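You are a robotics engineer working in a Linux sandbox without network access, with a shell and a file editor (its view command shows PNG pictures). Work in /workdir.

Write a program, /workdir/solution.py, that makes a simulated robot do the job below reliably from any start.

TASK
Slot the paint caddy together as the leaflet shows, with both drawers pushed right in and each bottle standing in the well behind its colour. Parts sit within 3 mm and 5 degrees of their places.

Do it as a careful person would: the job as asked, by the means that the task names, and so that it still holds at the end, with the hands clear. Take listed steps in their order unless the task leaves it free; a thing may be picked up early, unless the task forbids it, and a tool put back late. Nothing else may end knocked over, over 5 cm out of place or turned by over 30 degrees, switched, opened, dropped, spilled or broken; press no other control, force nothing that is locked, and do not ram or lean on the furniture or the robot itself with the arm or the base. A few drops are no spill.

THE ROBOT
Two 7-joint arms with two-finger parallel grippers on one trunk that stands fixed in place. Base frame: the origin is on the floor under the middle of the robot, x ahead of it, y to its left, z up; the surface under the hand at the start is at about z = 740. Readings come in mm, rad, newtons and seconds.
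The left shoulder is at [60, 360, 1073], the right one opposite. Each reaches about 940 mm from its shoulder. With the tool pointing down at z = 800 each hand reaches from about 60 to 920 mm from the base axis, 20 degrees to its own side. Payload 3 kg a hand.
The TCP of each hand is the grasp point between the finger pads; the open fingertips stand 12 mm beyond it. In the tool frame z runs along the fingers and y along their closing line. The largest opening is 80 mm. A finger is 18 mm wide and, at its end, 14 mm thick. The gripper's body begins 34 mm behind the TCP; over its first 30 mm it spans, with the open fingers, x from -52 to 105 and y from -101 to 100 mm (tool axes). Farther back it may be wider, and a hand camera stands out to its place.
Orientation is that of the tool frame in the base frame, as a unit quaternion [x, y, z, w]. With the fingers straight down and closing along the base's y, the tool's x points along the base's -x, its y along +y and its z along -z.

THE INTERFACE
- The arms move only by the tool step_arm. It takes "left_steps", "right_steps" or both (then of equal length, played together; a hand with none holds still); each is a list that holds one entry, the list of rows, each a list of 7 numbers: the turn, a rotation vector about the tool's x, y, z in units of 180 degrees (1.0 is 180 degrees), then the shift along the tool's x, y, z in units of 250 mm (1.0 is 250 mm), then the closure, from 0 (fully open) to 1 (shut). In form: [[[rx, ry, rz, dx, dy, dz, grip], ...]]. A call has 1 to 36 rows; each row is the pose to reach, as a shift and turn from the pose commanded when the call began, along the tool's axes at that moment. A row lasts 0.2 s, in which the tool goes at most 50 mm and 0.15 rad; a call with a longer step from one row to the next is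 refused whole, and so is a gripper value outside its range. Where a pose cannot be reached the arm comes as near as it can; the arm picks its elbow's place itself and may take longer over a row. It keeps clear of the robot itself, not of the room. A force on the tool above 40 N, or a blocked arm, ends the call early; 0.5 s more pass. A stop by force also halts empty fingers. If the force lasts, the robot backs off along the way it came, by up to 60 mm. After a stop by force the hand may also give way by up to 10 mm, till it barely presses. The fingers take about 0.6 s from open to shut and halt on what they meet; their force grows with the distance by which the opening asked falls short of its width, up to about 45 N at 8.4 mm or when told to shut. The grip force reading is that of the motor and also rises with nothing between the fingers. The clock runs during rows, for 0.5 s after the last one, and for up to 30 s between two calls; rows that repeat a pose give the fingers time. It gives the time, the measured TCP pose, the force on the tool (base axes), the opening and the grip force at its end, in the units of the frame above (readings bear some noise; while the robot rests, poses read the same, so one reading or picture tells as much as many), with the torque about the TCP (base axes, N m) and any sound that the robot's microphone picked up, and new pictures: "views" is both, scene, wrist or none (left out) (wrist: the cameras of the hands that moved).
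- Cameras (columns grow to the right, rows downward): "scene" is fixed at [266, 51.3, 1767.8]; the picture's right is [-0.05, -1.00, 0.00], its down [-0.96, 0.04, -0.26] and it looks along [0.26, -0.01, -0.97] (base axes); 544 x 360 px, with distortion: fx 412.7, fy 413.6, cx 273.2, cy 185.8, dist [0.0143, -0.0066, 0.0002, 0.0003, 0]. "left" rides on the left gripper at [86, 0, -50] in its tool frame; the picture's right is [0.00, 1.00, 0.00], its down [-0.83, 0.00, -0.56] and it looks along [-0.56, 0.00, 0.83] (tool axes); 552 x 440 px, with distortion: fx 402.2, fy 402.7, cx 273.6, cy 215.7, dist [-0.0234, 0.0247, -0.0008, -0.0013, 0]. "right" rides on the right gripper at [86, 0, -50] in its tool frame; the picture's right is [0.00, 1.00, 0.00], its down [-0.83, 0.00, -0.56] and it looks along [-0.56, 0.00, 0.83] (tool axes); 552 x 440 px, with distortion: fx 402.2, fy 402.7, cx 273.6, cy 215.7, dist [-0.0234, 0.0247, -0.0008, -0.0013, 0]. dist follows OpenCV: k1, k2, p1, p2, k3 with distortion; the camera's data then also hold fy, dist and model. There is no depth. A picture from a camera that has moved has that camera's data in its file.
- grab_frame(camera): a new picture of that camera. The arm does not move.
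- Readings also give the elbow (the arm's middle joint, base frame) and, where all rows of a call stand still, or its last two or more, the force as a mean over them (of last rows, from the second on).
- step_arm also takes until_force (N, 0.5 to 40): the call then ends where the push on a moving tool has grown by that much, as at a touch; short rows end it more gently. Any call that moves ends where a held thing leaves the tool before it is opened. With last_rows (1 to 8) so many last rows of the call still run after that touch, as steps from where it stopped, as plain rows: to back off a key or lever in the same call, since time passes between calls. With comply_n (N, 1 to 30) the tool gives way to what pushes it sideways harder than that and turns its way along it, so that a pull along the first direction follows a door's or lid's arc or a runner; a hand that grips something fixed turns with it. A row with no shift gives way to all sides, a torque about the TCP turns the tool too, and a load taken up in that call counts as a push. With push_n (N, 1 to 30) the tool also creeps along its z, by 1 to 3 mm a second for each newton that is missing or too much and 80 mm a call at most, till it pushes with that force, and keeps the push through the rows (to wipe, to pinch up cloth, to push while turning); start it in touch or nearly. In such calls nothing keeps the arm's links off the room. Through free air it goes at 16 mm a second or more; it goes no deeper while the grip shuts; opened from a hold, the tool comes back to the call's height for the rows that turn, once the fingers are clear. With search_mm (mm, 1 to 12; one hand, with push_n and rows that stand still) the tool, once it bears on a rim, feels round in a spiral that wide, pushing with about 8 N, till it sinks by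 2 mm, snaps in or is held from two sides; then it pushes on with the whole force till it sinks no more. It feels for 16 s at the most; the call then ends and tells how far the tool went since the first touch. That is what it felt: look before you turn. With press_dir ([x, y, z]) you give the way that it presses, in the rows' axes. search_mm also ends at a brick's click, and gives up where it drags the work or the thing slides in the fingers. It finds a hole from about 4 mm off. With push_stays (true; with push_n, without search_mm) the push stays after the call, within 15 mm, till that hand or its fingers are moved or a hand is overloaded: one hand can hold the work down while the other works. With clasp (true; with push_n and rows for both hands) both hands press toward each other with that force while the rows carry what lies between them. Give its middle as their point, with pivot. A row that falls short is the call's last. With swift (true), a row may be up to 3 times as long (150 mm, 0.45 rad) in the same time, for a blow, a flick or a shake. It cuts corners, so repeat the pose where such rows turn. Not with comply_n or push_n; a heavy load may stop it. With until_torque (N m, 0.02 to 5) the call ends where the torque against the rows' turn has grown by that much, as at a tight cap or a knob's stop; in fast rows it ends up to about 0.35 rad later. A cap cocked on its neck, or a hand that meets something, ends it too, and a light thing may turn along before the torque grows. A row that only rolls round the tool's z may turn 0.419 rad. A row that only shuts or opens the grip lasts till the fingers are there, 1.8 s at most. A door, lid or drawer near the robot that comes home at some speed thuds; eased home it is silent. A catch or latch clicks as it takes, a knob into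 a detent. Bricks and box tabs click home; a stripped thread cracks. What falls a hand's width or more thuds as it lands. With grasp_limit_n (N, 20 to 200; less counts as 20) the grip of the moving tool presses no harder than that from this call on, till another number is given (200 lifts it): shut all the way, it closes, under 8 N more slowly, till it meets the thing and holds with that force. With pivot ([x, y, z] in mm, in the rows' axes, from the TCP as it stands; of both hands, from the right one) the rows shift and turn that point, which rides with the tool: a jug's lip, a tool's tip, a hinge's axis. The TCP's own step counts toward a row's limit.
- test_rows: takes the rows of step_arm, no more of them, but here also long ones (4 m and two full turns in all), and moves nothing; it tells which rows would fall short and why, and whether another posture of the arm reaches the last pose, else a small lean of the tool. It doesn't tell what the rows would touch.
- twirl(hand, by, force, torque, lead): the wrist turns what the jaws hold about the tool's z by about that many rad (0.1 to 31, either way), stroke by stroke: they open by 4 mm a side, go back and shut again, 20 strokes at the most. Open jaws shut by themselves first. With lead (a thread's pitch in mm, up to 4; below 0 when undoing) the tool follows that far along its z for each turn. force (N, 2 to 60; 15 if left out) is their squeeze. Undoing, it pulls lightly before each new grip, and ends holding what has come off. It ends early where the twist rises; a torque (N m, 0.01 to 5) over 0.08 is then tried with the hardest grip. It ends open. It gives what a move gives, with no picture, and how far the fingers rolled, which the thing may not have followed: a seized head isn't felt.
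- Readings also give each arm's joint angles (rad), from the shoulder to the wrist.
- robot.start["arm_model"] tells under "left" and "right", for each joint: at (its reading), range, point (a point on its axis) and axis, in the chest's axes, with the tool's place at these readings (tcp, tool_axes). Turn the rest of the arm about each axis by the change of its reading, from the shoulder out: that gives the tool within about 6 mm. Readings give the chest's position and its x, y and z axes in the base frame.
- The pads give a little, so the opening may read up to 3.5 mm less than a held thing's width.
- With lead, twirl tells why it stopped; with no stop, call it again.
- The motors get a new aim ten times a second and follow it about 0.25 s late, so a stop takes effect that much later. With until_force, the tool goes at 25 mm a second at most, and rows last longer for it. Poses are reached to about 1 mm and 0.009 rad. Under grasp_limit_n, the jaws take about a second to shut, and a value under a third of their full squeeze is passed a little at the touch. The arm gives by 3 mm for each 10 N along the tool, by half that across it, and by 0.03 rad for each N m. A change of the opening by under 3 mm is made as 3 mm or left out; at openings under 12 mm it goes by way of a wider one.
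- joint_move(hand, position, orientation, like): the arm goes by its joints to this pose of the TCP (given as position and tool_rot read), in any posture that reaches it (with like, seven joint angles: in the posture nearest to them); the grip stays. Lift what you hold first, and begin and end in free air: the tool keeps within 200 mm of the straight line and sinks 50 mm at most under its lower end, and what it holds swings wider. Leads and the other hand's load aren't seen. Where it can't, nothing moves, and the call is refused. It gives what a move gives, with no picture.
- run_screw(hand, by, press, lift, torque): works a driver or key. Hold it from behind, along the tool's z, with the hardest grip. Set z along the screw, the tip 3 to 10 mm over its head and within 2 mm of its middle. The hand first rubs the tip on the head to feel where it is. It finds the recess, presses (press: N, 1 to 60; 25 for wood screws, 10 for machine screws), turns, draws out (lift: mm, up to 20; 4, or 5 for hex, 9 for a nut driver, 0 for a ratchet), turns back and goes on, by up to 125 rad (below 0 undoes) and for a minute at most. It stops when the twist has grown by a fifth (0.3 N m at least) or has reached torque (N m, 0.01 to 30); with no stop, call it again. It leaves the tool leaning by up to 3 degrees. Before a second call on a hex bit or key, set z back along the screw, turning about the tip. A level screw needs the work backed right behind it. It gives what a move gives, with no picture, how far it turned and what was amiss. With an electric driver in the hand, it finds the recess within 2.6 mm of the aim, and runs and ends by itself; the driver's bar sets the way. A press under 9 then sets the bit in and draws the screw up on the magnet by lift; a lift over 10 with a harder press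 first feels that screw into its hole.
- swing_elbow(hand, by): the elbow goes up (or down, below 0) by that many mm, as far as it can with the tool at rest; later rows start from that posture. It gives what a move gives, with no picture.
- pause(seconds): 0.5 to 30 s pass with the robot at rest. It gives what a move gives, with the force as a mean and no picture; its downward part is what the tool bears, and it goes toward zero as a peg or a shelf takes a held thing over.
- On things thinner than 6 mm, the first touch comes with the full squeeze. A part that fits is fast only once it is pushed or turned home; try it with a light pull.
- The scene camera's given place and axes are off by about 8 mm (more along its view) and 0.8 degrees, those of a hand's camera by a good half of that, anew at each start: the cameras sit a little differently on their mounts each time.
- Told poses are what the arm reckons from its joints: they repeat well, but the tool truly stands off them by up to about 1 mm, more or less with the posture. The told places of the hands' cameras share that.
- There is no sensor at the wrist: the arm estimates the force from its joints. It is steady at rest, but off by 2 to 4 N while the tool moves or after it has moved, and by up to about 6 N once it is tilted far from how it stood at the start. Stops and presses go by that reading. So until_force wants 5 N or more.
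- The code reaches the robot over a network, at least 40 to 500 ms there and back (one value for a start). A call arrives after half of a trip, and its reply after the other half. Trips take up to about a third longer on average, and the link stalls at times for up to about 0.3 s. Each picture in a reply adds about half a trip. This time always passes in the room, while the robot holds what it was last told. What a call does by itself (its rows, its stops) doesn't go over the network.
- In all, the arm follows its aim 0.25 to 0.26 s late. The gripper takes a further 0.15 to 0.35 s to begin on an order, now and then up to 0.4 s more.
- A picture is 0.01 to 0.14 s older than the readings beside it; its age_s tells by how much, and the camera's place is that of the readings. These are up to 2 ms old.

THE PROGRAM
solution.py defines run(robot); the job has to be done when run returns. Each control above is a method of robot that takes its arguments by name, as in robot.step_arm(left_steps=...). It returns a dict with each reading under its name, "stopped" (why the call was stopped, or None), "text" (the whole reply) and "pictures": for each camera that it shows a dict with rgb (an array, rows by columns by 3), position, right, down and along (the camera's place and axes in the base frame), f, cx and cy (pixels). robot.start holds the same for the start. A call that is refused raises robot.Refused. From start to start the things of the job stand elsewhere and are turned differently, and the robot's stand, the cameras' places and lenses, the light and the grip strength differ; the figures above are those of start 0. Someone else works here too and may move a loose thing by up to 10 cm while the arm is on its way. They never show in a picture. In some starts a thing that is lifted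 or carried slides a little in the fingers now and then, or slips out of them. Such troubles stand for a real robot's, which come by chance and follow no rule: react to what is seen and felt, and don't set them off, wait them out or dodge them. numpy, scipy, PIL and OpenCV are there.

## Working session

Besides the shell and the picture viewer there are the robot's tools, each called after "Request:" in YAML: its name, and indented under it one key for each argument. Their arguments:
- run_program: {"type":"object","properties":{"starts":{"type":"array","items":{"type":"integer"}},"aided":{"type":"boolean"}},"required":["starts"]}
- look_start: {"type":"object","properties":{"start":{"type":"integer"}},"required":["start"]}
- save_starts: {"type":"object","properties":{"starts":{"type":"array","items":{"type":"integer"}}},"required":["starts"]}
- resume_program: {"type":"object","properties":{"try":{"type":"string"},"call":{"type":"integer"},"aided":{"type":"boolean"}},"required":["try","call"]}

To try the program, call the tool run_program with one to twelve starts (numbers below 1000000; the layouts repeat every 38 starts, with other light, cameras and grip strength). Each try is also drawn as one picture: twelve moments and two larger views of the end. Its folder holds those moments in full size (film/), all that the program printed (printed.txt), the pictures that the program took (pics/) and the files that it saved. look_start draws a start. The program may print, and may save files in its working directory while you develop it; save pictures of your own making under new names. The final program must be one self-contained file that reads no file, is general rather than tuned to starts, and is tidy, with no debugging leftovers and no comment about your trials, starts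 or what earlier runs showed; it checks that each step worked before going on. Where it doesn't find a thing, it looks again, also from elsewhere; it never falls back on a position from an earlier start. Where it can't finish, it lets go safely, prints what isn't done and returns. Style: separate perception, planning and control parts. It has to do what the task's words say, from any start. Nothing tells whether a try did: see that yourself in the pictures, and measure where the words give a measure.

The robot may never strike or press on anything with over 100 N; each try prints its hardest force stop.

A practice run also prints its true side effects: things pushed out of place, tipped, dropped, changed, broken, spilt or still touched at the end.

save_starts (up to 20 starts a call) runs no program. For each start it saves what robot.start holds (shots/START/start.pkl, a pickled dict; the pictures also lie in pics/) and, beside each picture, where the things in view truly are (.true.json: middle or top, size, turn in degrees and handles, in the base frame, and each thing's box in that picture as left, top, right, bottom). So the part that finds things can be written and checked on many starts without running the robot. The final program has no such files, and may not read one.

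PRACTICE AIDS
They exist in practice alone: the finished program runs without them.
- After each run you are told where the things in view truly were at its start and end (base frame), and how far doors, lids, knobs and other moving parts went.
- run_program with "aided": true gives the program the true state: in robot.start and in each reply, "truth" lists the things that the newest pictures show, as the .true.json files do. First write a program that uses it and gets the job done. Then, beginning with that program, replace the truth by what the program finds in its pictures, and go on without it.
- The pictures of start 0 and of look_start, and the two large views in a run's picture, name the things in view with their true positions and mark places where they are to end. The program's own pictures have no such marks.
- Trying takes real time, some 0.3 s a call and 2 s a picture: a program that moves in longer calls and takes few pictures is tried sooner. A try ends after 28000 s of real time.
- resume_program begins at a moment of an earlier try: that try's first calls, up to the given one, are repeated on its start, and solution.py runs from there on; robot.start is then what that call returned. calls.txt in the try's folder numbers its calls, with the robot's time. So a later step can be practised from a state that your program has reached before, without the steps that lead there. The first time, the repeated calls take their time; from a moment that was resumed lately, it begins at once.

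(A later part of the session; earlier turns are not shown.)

Request:
run_program:
  starts: [113,132,133,134,135,136,137,138,139,140,141,142]
  aided: true

```text
start 113: the program ran to its end; ended at 535 s after 307 calls; force stops 0; side effects: none; picture: runs/046_start113/film.png
truly, at the start (base frame, mm): slotted caddy base middle [741.0, -104.0, 748.0], turned -79.0 degrees; short upright panel middle [496.0, 96.0, 778.0], turned -79.0 degrees; short upright panel middle [538.0, 103.0, 778.0], turned -79.0 degrees; short upright panel middle [579.0, 111.0, 778.0], turned -79.0 degrees; long back panel middle [620.0, 119.0, 778.0], turned -79.0 degrees; caddy top middle [725.0, -293.0, 751.0], turned 92.0 degrees; small caddy drawer middle [479.0, -255.0, 761.0], turned -72.0 degrees; small caddy drawer middle [588.0, -321.0, 761.0], turned 90.0 degrees; sealed red wash middle [464.0, -161.0, 779.0], turned 142.0 degrees; sealed green wash middle [537.0, -79.0, 779.0], turned -20.0 degrees; sealed blue wash middle [553.0, -209.0, 779.0], turned 148.0 degrees; panel holder middle [558.0, 107.0, 748.0], turned -79.0 degrees; pink mould half middle [580.0, 360.0, 749.0], turned -97.0 degrees; clamp bar middle [680.0, 325.0, 745.0], turned -87.0 degrees; figurine middle [565.0, -755.0, 753.0], turned -75.0 degrees; model altar middle [655.0, -760.0, 750.0], turned -99.0 degrees
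truly, at the end (base frame, mm): slotted caddy base middle [665.0, -101.0, 748.0], turned -88.0 degrees; short upright panel middle [662.0, -101.0, 778.0], turned -178.0 degrees; short upright panel middle [660.0, -35.0, 778.0], turned 2.0 degrees; short upright panel middle [663.0, -167.0, 778.0], turned -178.0 degrees; long back panel middle [699.0, -100.0, 778.0], turned -88.0 degrees; caddy top middle [666.0, -101.0, 812.0], turned -88.0 degrees; small caddy drawer middle [663.0, -134.0, 777.0], turned -88.0 degrees; sealed green wash middle [662.0, -100.0, 849.0], turned 66.0 degrees; sealed blue wash middle [664.0, -139.0, 849.0], turned 91.0 degrees; mould clamp base middle [625.0, 540.0, 774.0], turned -90.0 degrees; model barrel middle [475.0, -765.0, 752.0], turned -90.0 degrees; blue mould half middle [580.0, 710.0, 749.0], turned -85.0 degrees
The caddy is put together.

start 132: the program ran to its end; ended at 508 s after 287 calls; force stops 0; side effects: none; picture: runs/046_start132/film.png
truly, at the start (base frame, mm): slotted caddy base middle [622.0, -44.0, 748.0], turned -3.0 degrees; short upright panel middle [605.0, 221.0, 778.0], turned -99.0 degrees; short upright panel middle [647.0, 214.0, 778.0], turned -99.0 degrees; short upright panel middle [688.0, 207.0, 778.0], turned -99.0 degrees; long back panel middle [730.0, 201.0, 778.0], turned -99.0 degrees; caddy top middle [770.0, -317.0, 751.0], turned 2.0 degrees; small caddy drawer middle [605.0, -175.0, 761.0], turned 11.0 degrees; small caddy drawer middle [591.0, -270.0, 761.0], turned -70.0 degrees; sealed red wash middle [801.0, -73.0, 779.0], turned -77.0 degrees; sealed green wash middle [816.0, 54.0, 779.0], turned 13.0 degrees; sealed blue wash middle [743.0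, -93.0, 779.0], turned -95.0 degrees; panel holder middle [667.0, 211.0, 748.0], turned -99.0 degrees; pink mould half middle [630.0, 460.0, 749.0], turned -97.0 degrees; clamp bar middle [730.0, 425.0, 745.0], turned -87.0 degrees
truly, at the end (base frame, mm): slotted caddy base middle [585.0, -20.0, 748.0], turned -88.0 degrees; short upright panel middle [579.0, 46.0, 778.0], turned 2.0 degrees; short upright panel middle [584.0, -86.0, 778.0], turned 2.0 degrees; long back panel middle [619.0, -18.0, 778.0], turned -88.0 degrees; caddy top middle [586.0, -19.0, 812.0], turned -88.0 degrees; small caddy drawer middle [581.0, 13.0, 777.0], turned -88.0 degrees; small caddy drawer middle [583.0, -52.0, 777.0], turned -88.0 degrees; sealed red wash middle [581.0, 19.0, 848.0], turned 180.0 degrees; sealed green wash middle [582.0, -19.0, 848.0], turned -60.0 degrees; sealed blue wash middle [583.0, -58.0, 848.0], turned 56.0 degrees; model barrel middle [525.0, -665.0, 752.0], turned -90.0 degrees; pink mould half middle [630.0, 460.0, 749.0], turned -97.0 degrees; figurine middle [615.0, -655.0, 753.0], turned -75.0 degrees
The caddy is put together.

start 133: the program ran to its end; ended at 506 s after 307 calls; force stops 0; side effects: none; picture: runs/046_start133/film.png
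truly, at the start (base frame, mm): slotted caddy base middle [700.0, -13.0, 748.0], turned -120.0 degrees; short upright panel middle [552.0, 228.0, 778.0], turned -95.0 degrees; short upright panel middle [594.0, 224.0, 778.0], turned -95.0 degrees; short upright panel middle [636.0, 220.0, 778.0], turned -95.0 degrees; long back panel middle [678.0, 216.0, 778.0], turned -95.0 degrees; caddy top middle [739.0, -313.0, 751.0], turned 102.0 degrees; small caddy drawer middle [548.0, -186.0, 761.0], turned -168.0 degrees; small caddy drawer middle [565.0, -279.0, 761.0], turned -70.0 degrees; sealed red wash middle [748.0, 124.0, 779.0], turned 172.0 degrees; sealed green wash middle [577.0, -67.0, 779.0], turned -131.0 degrees; sealed blue wash middle [800.0, -138.0, 779.0], turned -73.0 degrees; panel holder middle [615.0, 222.0, 748.0], turned -95.0 degrees; paint caddy leaflet middle [929.0, -30.0, 873.0], turned -90.0 degrees; pink mould half middle [580.0, 460.0, 749.0], turned -97.0 degrees; clamp bar middle [680.0, 425.0, 745.0], turned -87.0 degrees
truly, at the end (base frame, mm): slotted caddy base middle [464.0, 103.0, 748.0], turned -45.0 degrees; short upright panel middle [462.0, 101.0, 778.0], turned 44.0 degrees; short upright panel middle [508.0, 54.0, 778.0], turned -135.0 degrees; short upright panel middle [415.0, 147.0, 778.0], turned -135.0 degrees; caddy top middle [465.0, 104.0, 812.0], turned -45.0 degrees; small caddy drawer middle [439.0, 125.0, 777.0], turned -45.0 degrees; small caddy drawer middle [485.0, 78.0, 777.0], turned -45.0 degrees; sealed red wash middle [436.0, 127.0, 849.0], turned 128.0 degrees; sealed green wash middle [462.0, 100.0, 849.0], turned -175.0 degrees; sealed blue wash middle [489.0, 74.0, 849.0], turned -68.0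 degrees; pink mould half middle [580.0, 460.0, 749.0], turned -97.0 degrees; model barrel middle [475.0, -665.0, 752.0], turned -90.0 degrees; figurine middle [565.0, -655.0, 753.0], turned -75.0 degrees; clamp bar middle [680.0, 425.0, 745.0], turned -87.0 degrees; brown box left front ear middle [464.0, -764.0, 741.0], turned to -0.0 degrees (shut 90.0, open 0.0)
truly, parts that move: brown box left front ear turns from 90 (shut) to 0 (open) degrees: -0 at the start, -0 to -0 on the way, -0 at the end
The caddy is put together.

start 134: the program ran to its end; ended at 665 s after 327 calls; force stops 0; side effects: none; picture: runs/046_start134/film.png
truly, at the start (base frame, mm): slotted caddy base middle [716.0, -43.0, 748.0], turned 83.0 degrees; short upright panel middle [618.0, 132.0, 778.0], turned -91.0 degrees; short upright panel middle [660.0, 131.0, 778.0], turned -91.0 degrees; short upright panel middle [701.0, 130.0, 778.0], turned -91.0 degrees; long back panel middle [743.0, 130.0, 778.0], turned -91.0 degrees; caddy top middle [779.0, -334.0, 751.0], turned 80.0 degrees; small caddy drawer middle [507.0, -169.0, 761.0], turned -158.0 degrees; small caddy drawer middle [707.0, -183.0, 761.0], turned -102.0 degrees; sealed red wash middle [567.0, -57.0, 779.0], turned 33.0 degrees; sealed green wash middle [818.0, 230.0, 779.0], turned 14.0 degrees; sealed blue wash middle [521.0, 8.0, 779.0], turned -33.0 degrees; panel holder middle [680.0, 131.0, 748.0], turned -91.0 degrees; pink mould half middle [630.0, 460.0, 749.0], turned -97.0 degrees; clamp bar middle [730.0, 425.0, 745.0], turned -87.0 degrees; paint caddy leaflet middle [964.0, -63.0, 873.0], turned -87.0 degrees
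truly, at the end (base frame, mm): slotted caddy base middle [723.0, -59.0, 748.0], turned -90.0 degrees; short upright panel middle [720.0, -125.0, 778.0], turned -179.0 degrees; long back panel middle [757.0, -59.0, 778.0], turned -90.0 degrees; caddy top middle [724.0, -59.0, 811.0], turned -90.0 degrees; sealed red wash middle [719.0, -21.0, 848.0], turned 126.0 degrees; sealed green wash middle [719.0, -60.0, 848.0], turned -64.0 degrees; sealed blue wash middle [720.0, -98.0, 848.0], turned -78.0 degrees; model barrel middle [525.0, -665.0, 752.0], turned -90.0 degrees; pink mould half middle [630.0, 460.0, 749.0], turned -97.0 degrees; figurine middle [615.0, -655.0, 753.0], turned -75.0 degrees
truly, parts that move: brown box left side turns from 90 (shut) to 0 (open) degrees: -0 at the start, -0 to -0 on the way, -0 at the end; brown box left lid wing turns from 90 (shut) to 0 (open) degrees: 0 at the start, 0 to 0 on the way, 0 at the end
top: the top has been moved
The caddy is put together.

start 135: the program ran to its end; ended at 485 s after 285 calls; force stops 0; side effects: none; picture: runs/046_start135/film.png
truly, at the start (base frame, mm): slotted caddy base middle [586.0, 3.0, 748.0], turned 31.0 degrees; short upright panel middle [555.0, 242.0, 778.0], turned -111.0 degrees; short upright panel middle [595.0, 227.0, 778.0], turned -111.0 degrees; short upright panel middle [634.0, 212.0, 778.0], turned -111.0 degrees; long back panel middle [673.0, 196.0, 778.0], turned -111.0 degrees; caddy top middle [774.0, -256.0, 751.0], turned -100.0 degrees; small caddy drawer middle [518.0, -175.0, 761.0], turned -83.0 degrees; small caddy drawer middle [655.0, -159.0, 761.0], turned 16.0 degrees; sealed red wash middle [746.0, -127.0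, 779.0], turned -156.0 degrees; sealed green wash middle [835.0, 8.0, 779.0], turned 169.0 degrees; sealed blue wash middle [832.0, -58.0, 779.0], turned 69.0 degrees; panel holder middle [614.0, 219.0, 748.0], turned -111.0 degrees; pink mould half middle [630.0, 460.0, 749.0], turned -97.0 degrees; clamp bar middle [730.0, 425.0, 745.0], turned -87.0 degrees
truly, at the end (base frame, mm): slotted caddy base middle [584.0, 20.0, 748.0], turned -89.0 degrees; long back panel middle [617.0, 20.0, 778.0], turned -89.0 degrees; caddy top middle [584.0, 20.0, 812.0], turned -89.0 degrees; sealed red wash middle [579.0, 58.0, 849.0], turned -66.0 degrees; sealed green wash middle [580.0, 21.0, 849.0], turned 96.0 degrees; sealed blue wash middle [582.0, -18.0, 849.0], turned 40.0 degrees; model barrel middle [525.0, -665.0, 752.0], turned -90.0 degrees; figurine middle [615.0, -655.0, 753.0], turned -75.0 degrees
The caddy is put together.

start 136: the program ran to its end; ended at 1040 s after 515 calls; force stops 0; side effects: none; picture: runs/046_start136/film.png
truly, at the start (base frame, mm): slotted caddy base middle [753.0, -116.0, 748.0], turned -157.0 degrees; short upright panel middle [686.0, 111.0, 778.0], turned -74.0 degrees; short upright panel middle [727.0, 122.0, 778.0], turned -74.0 degrees; short upright panel middle [767.0, 133.0, 778.0], turned -74.0 degrees; long back panel middle [808.0, 145.0, 778.0], turned -74.0 degrees; caddy top middle [791.0, -335.0, 751.0], turned -100.0 degrees; small caddy drawer middle [669.0, -251.0, 761.0], turned -82.0 degrees; small caddy drawer middle [539.0, -326.0, 761.0], turned -95.0 degrees; sealed red wash middle [456.0, -178.0, 779.0], turned 147.0 degrees; sealed green wash middle [585.0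, 2.0, 779.0], turned -49.0 degrees; sealed blue wash middle [856.0, -219.0, 779.0], turned -170.0 degrees; pink mould half middle [630.0, 410.0, 749.0], turned -97.0 degrees; panel holder middle [747.0, 128.0, 748.0], turned -74.0 degrees; clamp bar middle [730.0, 375.0, 745.0], turned -87.0 degrees
truly, at the end (base frame, mm): slotted caddy base middle [663.0, -83.0, 748.0], turned -121.0 degrees; short upright panel middle [661.0, -81.0, 778.0], turned -31.0 degrees; short upright panel middle [694.0, -24.0, 778.0], turned -31.0 degrees; short upright panel middle [627.0, -138.0, 778.0], turned -31.0 degrees; long back panel middle [692.0, -100.0, 778.0], turned -121.0 degrees; caddy top middle [664.0, -83.0, 812.0], turned -121.0 degrees; small caddy drawer middle [644.0, -110.0, 777.0], turned -121.0 degrees; small caddy drawer middle [678.0, -53.0, 777.0], turned -121.0 degrees; sealed red wash middle [680.0, -49.0, 849.0], turned 92.0 degrees; sealed green wash middle [662.0, -80.0, 848.0], turned 13.0 degrees; sealed blue wash middle [642.0, -114.0, 848.0], turned 144.0 degrees; model barrel middle [525.0, -715.0, 752.0], turned -90.0 degrees
second drawer: the fingers did not get hold of the drawer
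green bottle: the green bottle has slipped out of the fingers
green bottle: the green bottle has slipped out of the fingers
red bottle: the red bottle has slipped out of the fingers
red bottle: the red bottle has slipped out of the fingers
The caddy is put together.

start 137: the program ran to its end; ended at 517 s after 297 calls; force stops 0; side effects: none; picture: runs/046_start137/film.png
truly, at the start (base frame, mm): slotted caddy base middle [700.0, -83.0, 748.0], turned -92.0 degrees; short upright panel middle [571.0, 89.0, 778.0], turned -56.0 degrees; short upright panel middle [605.0, 112.0, 778.0], turned -56.0 degrees; short upright panel middle [640.0, 136.0, 778.0], turned -56.0 degrees; long back panel middle [675.0, 159.0, 778.0], turned -56.0 degrees; caddy top middle [785.0, -310.0, 751.0], turned 90.0 degrees; small caddy drawer middle [549.0, -218.0, 761.0], turned -127.0 degrees; small caddy drawer middle [644.0, -338.0, 761.0], turned -141.0 degrees; sealed red wash middle [845.0, -143.0, 779.0], turned 93.0 degrees; sealed green wash middle [609.0, -17.0, 779.0], turned 133.0 degrees; sealed blue wash middle [643.0, -213.0, 779.0], turned -23.0 degrees; panel holder middle [623.0, 124.0, 748.0], turned -56.0 degrees; pink mould half middle [630.0, 410.0, 749.0], turned -97.0 degrees; clamp bar middle [730.0, 375.0, 745.0], turned -87.0 degrees
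truly, at the end (base frame, mm): slotted caddy base middle [485.0, -61.0, 748.0], turned -105.0 degrees; short upright panel middle [499.0, 4.0, 778.0], turned -15.0 degrees; short upright panel middle [465.0, -123.0, 778.0], turned -15.0 degrees; long back panel middle [518.0, -69.0, 778.0], turned -105.0 degrees; caddy top middle [486.0, -61.0, 812.0], turned -105.0 degrees; small caddy drawer middle [474.0, -91.0, 777.0], turned -105.0 degrees; small caddy drawer middle [491.0, -28.0, 777.0], turned -105.0 degrees; sealed red wash middle [492.0, -23.0, 848.0], turned -56.0 degrees; sealed green wash middle [482.0, -60.0, 848.0], turned 20.0 degrees; sealed blue wash middle [473.0, -96.0, 848.0], turned -67.0 degrees; pink mould half middle [630.0, 410.0, 749.0], turned -97.0 degrees; model barrel middle [525.0, -715.0, 752.0], turned -90.0 degrees; mould clamp base middle [675.0, 590.0, 774.0], turned -90.0 degrees
The caddy is put together.

start 138: the program ran to its end; ended at 498 s after 288 calls; force stops 0; side effects: none; picture: runs/046_start138/film.png
truly, at the start (base frame, mm): slotted caddy base middle [542.0, -57.0, 748.0], turned -17.0 degrees; short upright panel middle [566.0, 101.0, 778.0], turned -53.0 degrees; short upright panel middle [600.0, 126.0, 778.0], turned -53.0 degrees; short upright panel middle [633.0, 152.0, 778.0], turned -53.0 degrees; long back panel middle [667.0, 177.0, 778.0], turned -53.0 degrees; caddy top middle [760.0, -161.0, 751.0], turned -85.0 degrees; small caddy drawer middle [575.0, -198.0, 761.0], turned -95.0 degrees; small caddy drawer middle [584.0, -293.0, 761.0], turned 41.0 degrees; sealed red wash middle [725.0, -287.0, 779.0], turned 152.0 degrees; sealed green wash middle [794.0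, 65.0, 779.0], turned -5.0 degrees; sealed blue wash middle [704.0, -31.0, 779.0], turned 140.0 degrees; panel holder middle [617.0, 139.0, 748.0], turned -53.0 degrees; pink mould half middle [630.0, 410.0, 749.0], turned -97.0 degrees; clamp bar middle [730.0, 375.0, 745.0], turned -87.0 degrees
truly, at the end (base frame, mm): slotted caddy base middle [505.0, -41.0, 748.0], turned -89.0 degrees; short upright panel middle [501.0, 25.0, 778.0], turned 1.0 degrees; short upright panel middle [502.0, -107.0, 778.0], turned 1.0 degrees; long back panel middle [539.0, -40.0, 778.0], turned -89.0 degrees; caddy top middle [506.0, -41.0, 812.0], turned -89.0 degrees; sealed red wash middle [502.0, -2.0, 848.0], turned -116.0 degrees; sealed green wash middle [502.0, -41.0, 848.0], turned -68.0 degrees; sealed blue wash middle [503.0, -79.0, 848.0], turned 91.0 degrees; pink mould half middle [630.0, 410.0, 749.0], turned -97.0 degrees; model barrel middle [525.0, -715.0, 752.0], turned -90.0 degrees; mould clamp base middle [675.0, 590.0, 774.0], turned -90.0 degrees
The caddy is put together.

start 139: the program ran to its end; ended at 535 s after 292 calls; force stops 0; side effects: none; picture: runs/046_start139/film.png
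truly, at the start (base frame, mm): slotted caddy base middle [659.0, 57.0, 748.0], turned -19.0 degrees; short upright panel middle [630.0, 214.0, 778.0], turned -79.0 degrees; short upright panel middle [672.0, 222.0, 778.0], turned -79.0 degrees; short upright panel middle [713.0, 230.0, 778.0], turned -79.0 degrees; long back panel middle [754.0, 238.0, 778.0], turned -79.0 degrees; caddy top middle [749.0, -196.0, 751.0], turned 161.0 degrees; small caddy drawer middle [567.0, -114.0, 761.0], turned 158.0 degrees; small caddy drawer middle [716.0, -346.0, 761.0], turned -126.0 degrees; sealed red wash middle [784.0, -60.0, 779.0], turned -94.0 degrees; sealed green wash middle [847.0, 137.0, 779.0], turned -127.0 degrees; sealed blue wash middle [557.0, 167.0, 779.0], turned -127.0 degrees; panel holder middle [692.0, 226.0, 748.0], turned -79.0 degrees; pink mould half middle [630.0, 460.0, 749.0], turned -97.0 degrees; clamp bar middle [730.0, 425.0, 745.0], turned -87.0 degrees; paint caddy leaflet middle [979.0, -30.0, 873.0], turned -90.0 degrees; sealed casting stone tub middle [1000.0, 305.0, 813.0], turned -98.0 degrees
truly, at the end (base frame, mm): long back panel middle [579.0, 40.0, 778.0], turned -87.0 degrees; caddy top middle [546.0, 39.0, 812.0], turned -87.0 degrees; sealed green wash middle [542.0, 38.0, 849.0], turned 161.0 degrees; sealed blue wash middle [544.0, 0.0, 849.0], turned -114.0 degrees; model barrel middle [525.0, -665.0, 752.0], turned -90.0 degrees; figurine middle [615.0, -655.0, 753.0], turned -75.0 degrees
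The caddy is put together.

start 140: the program ran to its end; ended at 471 s after 280 calls; force stops 0; side effects: none; picture: runs/046_start140/film.png
truly, at the start (base frame, mm): slotted caddy base middle [656.0, 112.0, 748.0], turned -76.0 degrees; short upright panel middle [536.0, 305.0, 778.0], turned -93.0 degrees; short upright panel middle [578.0, 303.0, 778.0], turned -93.0 degrees; short upright panel middle [620.0, 301.0, 778.0], turned -93.0 degrees; long back panel middle [662.0, 298.0, 778.0], turned -93.0 degrees; caddy top middle [734.0, -150.0, 751.0], turned -95.0 degrees; small caddy drawer middle [514.0, -28.0, 761.0], turned -94.0 degrees; small caddy drawer middle [605.0, -206.0, 761.0], turned 119.0 degrees; sealed red wash middle [443.0, 57.0, 779.0], turned 70.0 degrees; sealed green wash middle [764.0, 141.0, 779.0], turned -165.0 degrees; sealed blue wash middle [534.0, 61.0, 779.0], turned -173.0 degrees; panel holder middle [599.0, 302.0, 748.0], turned -93.0 degrees; pink mould half middle [580.0, 560.0, 749.0], turned -97.0 degrees; clamp bar middle [680.0, 525.0, 745.0], turned -87.0 degrees
truly, at the end (base frame, mm): slotted caddy base middle [658.0, 112.0, 748.0], turned -76.0 degrees; short upright panel middle [654.0, 111.0, 778.0], turned 14.0 degrees; short upright panel middle [638.0, 176.0, 778.0], turned 14.0 degrees; short upright panel middle [670.0, 47.0, 778.0], turned 14.0 degrees; long back panel middle [690.0, 120.0, 778.0], turned -76.0 degrees; caddy top middle [658.0, 112.0, 812.0], turned -76.0 degrees; small caddy drawer middle [647.0, 144.0, 777.0], turned -76.0 degrees; small caddy drawer middle [662.0, 80.0, 777.0], turned -76.0 degrees; sealed red wash middle [645.0, 148.0, 848.0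], turned -5.0 degrees; sealed green wash middle [654.0, 111.0, 848.0], turned 61.0 degrees; sealed blue wash middle [663.0, 73.0, 848.0], turned 94.0 degrees; model barrel middle [475.0, -565.0, 752.0], turned -90.0 degrees; figurine middle [565.0, -555.0, 753.0], turned -75.0 degrees; pink mould half middle [580.0, 560.0, 749.0], turned -97.0 degrees; brown box left front ear middle [464.0, -665.0, 741.0], turned to -0.0 degrees (shut 90.0, open 0.0); brown box left side middle [551.0, -664.0, 741.0], turned to -0.0 degrees (shut 90.0, open 0.0)
truly, parts that move: brown box left front ear turns from 90 (shut) to 0 (open) degrees: -0 at the start, -0 to -0 on the way, -0 at the end; brown box inner wall turns from 90 (shut) to 0 (open) degrees: -0 at the start, -0 to -0 on the way, -0 at the end; brown box front wall turns from 90 (shut) to 0 (open) degrees: -0 at the start, -0 to -0 on the way, -0 at the end; brown box left side turns from 90 (shut) to 0 (open) degrees: -0 at the start, -0 to -0 on the way, -0 at the end
The caddy is put together.

start 141: the program ran to its end; ended at 505 s after 291 calls; force stops 0; side effects: none; picture: runs/046_start141/film.png
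truly, at the start (base frame, mm): slotted caddy base middle [514.0, 60.0, 748.0], turned 180.0 degrees; short upright panel middle [554.0, 266.0, 778.0], turned -100.0 degrees; short upright panel middle [595.0, 259.0, 778.0], turned -100.0 degrees; short upright panel middle [637.0, 251.0, 778.0], turned -100.0 degrees; long back panel middle [678.0, 244.0, 778.0], turned -100.0 degrees; caddy top middle [724.0, -233.0, 751.0], turned 75.0 degrees; small caddy drawer middle [708.0, 25.0, 761.0], turned -121.0 degrees; small caddy drawer middle [577.0, -149.0, 761.0], turned -106.0 degrees; sealed red wash middle [652.0, 96.0, 779.0], turned -84.0 degrees; sealed green wash middle [784.0, 181.0, 779.0], turned 36.0 degrees; sealed blue wash middle [475.0, 209.0, 779.0], turned 58.0 degrees; panel holder middle [616.0, 255.0, 748.0], turned -100.0 degrees; pink mould half middle [580.0, 560.0, 749.0], turned -97.0 degrees; clamp bar middle [680.0, 525.0, 745.0], turned -87.0 degrees
truly, at the end (base frame, mm): slotted caddy base middle [526.0, 61.0, 748.0], turned -76.0 degrees; short upright panel middle [523.0, 60.0, 778.0], turned 14.0 degrees; short upright panel middle [539.0, -4.0, 778.0], turned 14.0 degrees; short upright panel middle [507.0, 124.0, 778.0], turned 14.0 degrees; long back panel middle [559.0, 69.0, 778.0], turned -76.0 degrees; caddy top middle [527.0, 61.0, 811.0], turned -76.0 degrees; small caddy drawer middle [532.0, 28.0, 777.0], turned -76.0 degrees; small caddy drawer middle [516.0, 92.0, 777.0], turned -76.0 degrees; sealed red wash middle [515.0, 96.0, 848.0], turned 19.0 degrees; sealed green wash middle [523.0, 59.0, 848.0], turned -42.0 degrees; sealed blue wash middle [533.0, 22.0, 848.0], turned 51.0 degrees; model barrel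 middle [475.0, -565.0, 752.0], turned -90.0 degrees; figurine middle [565.0, -555.0, 753.0], turned -75.0 degrees; pink mould half middle [580.0, 560.0, 749.0], turned -97.0 degrees; brown box left front ear middle [464.0, -664.0, 741.0], turned to -0.0 degrees (shut 90.0, open 0.0); brown box left side middle [551.0, -664.0, 741.0], turned to -0.0 degrees (shut 90.0, open 0.0)
truly, parts that move: brown box left front ear turns from 90 (shut) to 0 (open) degrees: -0 at the start, -0 to -0 on the way, -0 at the end; brown box left side turns from 90 (shut) to 0 (open) degrees: -0 at the start, -0 to -0 on the way, -0 at the end
The caddy is put together.

start 142: the program ran to its end; ended at 547 s after 279 calls; force stops 0; side effects: none; picture: runs/046_start142/film.png
truly, at the start (base frame, mm): slotted caddy base middle [577.0, 23.0, 748.0], turned 119.0 degrees; short upright panel middle [707.0, 143.0, 778.0], turned -90.0 degrees; short upright panel middle [749.0, 143.0, 778.0], turned -90.0 degrees; short upright panel middle [791.0, 143.0, 778.0], turned -90.0 degrees; long back panel middle [833.0, 143.0, 778.0], turned -90.0 degrees; caddy top middle [761.0, -49.0, 751.0], turned 68.0 degrees; small caddy drawer middle [566.0, -163.0, 761.0], turned 87.0 degrees; small caddy drawer middle [720.0, -199.0, 761.0], turned -90.0 degrees; sealed red wash middle [778.0, -326.0, 779.0], turned 6.0 degrees; sealed green wash middle [560.0, 182.0, 779.0], turned -6.0 degrees; sealed blue wash middle [615.0, -307.0, 779.0], turned -176.0 degrees; panel holder middle [770.0, 143.0, 748.0], turned -90.0 degrees
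truly, at the end (base frame, mm): slotted caddy base middle [563.0, 20.0, 748.0], turned -90.0 degrees; short upright panel middle [560.0, 86.0, 778.0], turned 0.0 degrees; long back panel middle [596.0, 20.0, 778.0], turned -90.0 degrees; caddy top middle [564.0, 20.0, 811.0], turned -90.0 degrees; sealed red wash middle [560.0, 59.0, 848.0], turned 99.0 degrees; sealed green wash middle [560.0, 20.0, 848.0], turned 22.0 degrees; sealed blue wash middle [560.0, -18.0, 848.0], turned 157.0 degrees; model barrel middle [525.0, -665.0, 752.0], turned -90.0 degrees; figurine middle [615.0, -655.0, 753.0], turned -75.0 degrees
The caddy is put together.
```

```bash
cd /workdir && ls && wc -l src/*.py && python dev/st.py 046 | tail -40
```

```text
dev
pics
runs
shots
solution.py
src
start0
tmp
   105 src/a_head.py
   243 src/b_parts.py
   239 src/c_vision.py
   338 src/d_detect.py
   248 src/e_world.py
   595 src/f_plan.py
   171 src/g_control.py
   719 src/h_job.py
  2658 total
046_start113 J1 1.1 J3 0.8 swing 6 jm 4 picks 13 hover 10 lineup 10 feel 8 dr 4 conf F/N 0 0 reach 0 front [-37.0, -37.0]
046_start132 J1 1.1 J3 0.7 swing 10 jm 5 picks 11 hover 10 lineup 10 feel 8 dr 4 conf F/N 0 0 reach 0 front [-37.8, -37.4]
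046_start133 J1 1.6 J3 0.9 swing 12 jm 7 picks 11 hover 12 lineup 12 feel 10 dr 4 conf F/N 0 0 reach 0 front [-37.5, -37.5]
     121  201.2 HELD back panel d=[-0.03 -0.06 10.78] r=[-0.04 -0.2 0.03] sup=[ 0.9 52. ] cpu1.4
046_start134 J1 0.9 J3 0.7 swing 12 jm 5 picks 13 hover 11 lineup 12 feel 9 dr 4 conf F/N 0 0 reach 0 front [-37.1, -37.0]
     172 350.9 SETBACK fit_part>fetch>pick>grip the top has been moved
046_start135 J1 1.0 J3 0.9 swing 4 jm 7 picks 10 hover 10 lineup 14 feel 8 dr 4 conf F/N 0 0 reach 0 front [-37.4, -37.2]
046_start136 J1 1.7 J3 0.9 swing 19 jm 11 picks 19 hover 11 lineup 11 feel 9 dr 4 conf F/N 0 0 reach 0 front [-37.2, -37.5]
     201 368.0 SETBACK fetch>park>pick>grip the fingers did not get hold of the drawer
     272 497.5 SETBACK hover>travel>go>move the green bottle has slipped out of the fingers
     281 513.9 SPACE green bottle fallen [589.83 94.44 752.64] tilt 90.0
     308 578.0 SETBACK set_down>travel>go>move the green bottle has slipped out of the fingers
     316 592.8 SPACE green bottle fallen [475.27 88.32 752.4 ] tilt 90.0
     382 723.0 SETBACK hover>travel>go>move the red bottle has slipped out of the fingers
     390 737.4 SPACE red bottle fallen [ 561.2 -109.76 753.26] tilt 91.0
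     405 803.5 SPACE red bottle fallen [ 543.37 -161.42 753.33] tilt 91.0
     450 903.0 SETBACK hover>travel>go>move the red bottle has slipped out of the fingers
     458 918.0 SPACE red bottle fallen [ 483.3 -238.22 752.43] tilt 90.0
046_start137 J1 0.8 J3 0.7 swing 11 jm 6 picks 11 hover 11 lineup 10 feel 8 dr 4 conf F/N 0 0 reach 0 front [-37.2, -37.0]
046_start138 J1 0.7 J3 0.7 swing 10 jm 5 picks 11 hover 10 lineup 10 feel 8 dr 4 conf F/N 0 0 reach 0 front [-37.6, -37.4]
046_start139 J1 0.9 J3 0.7 swing 8 jm 5 picks 11 hover 10 lineup 11 feel 8 dr 4 conf F/N 0 0 reach 0 front [-37.6, -37.4]
     195  353.8 HELD drawer d=[0.17 0.36 6.19] r=[0.02 0.04 0.04] sup=[ 0.99 78. ] cpu0.4
046_start140 J1 1.0 J3 0.7 swing 11 jm 5 picks 11 hover 10 lineup 10 feel 8 dr 4 conf F/N 0 0 reach 0 front [-37.5, -37.1]
046_start141 J1 0.8 J3 0.8 swing 9 jm 4 picks 11 hover 10 lineup 10 feel 8 dr 4 conf F/N 0 0 reach 0 front [-37.4, -37.4]
046_start142 J1 0.9 J3 0.8 swing 9 jm 6 picks 10 hover 10 lineup 12 feel 8 dr 4 conf F/N 0 0 reach 0 front [-37.6, -37.4]
```

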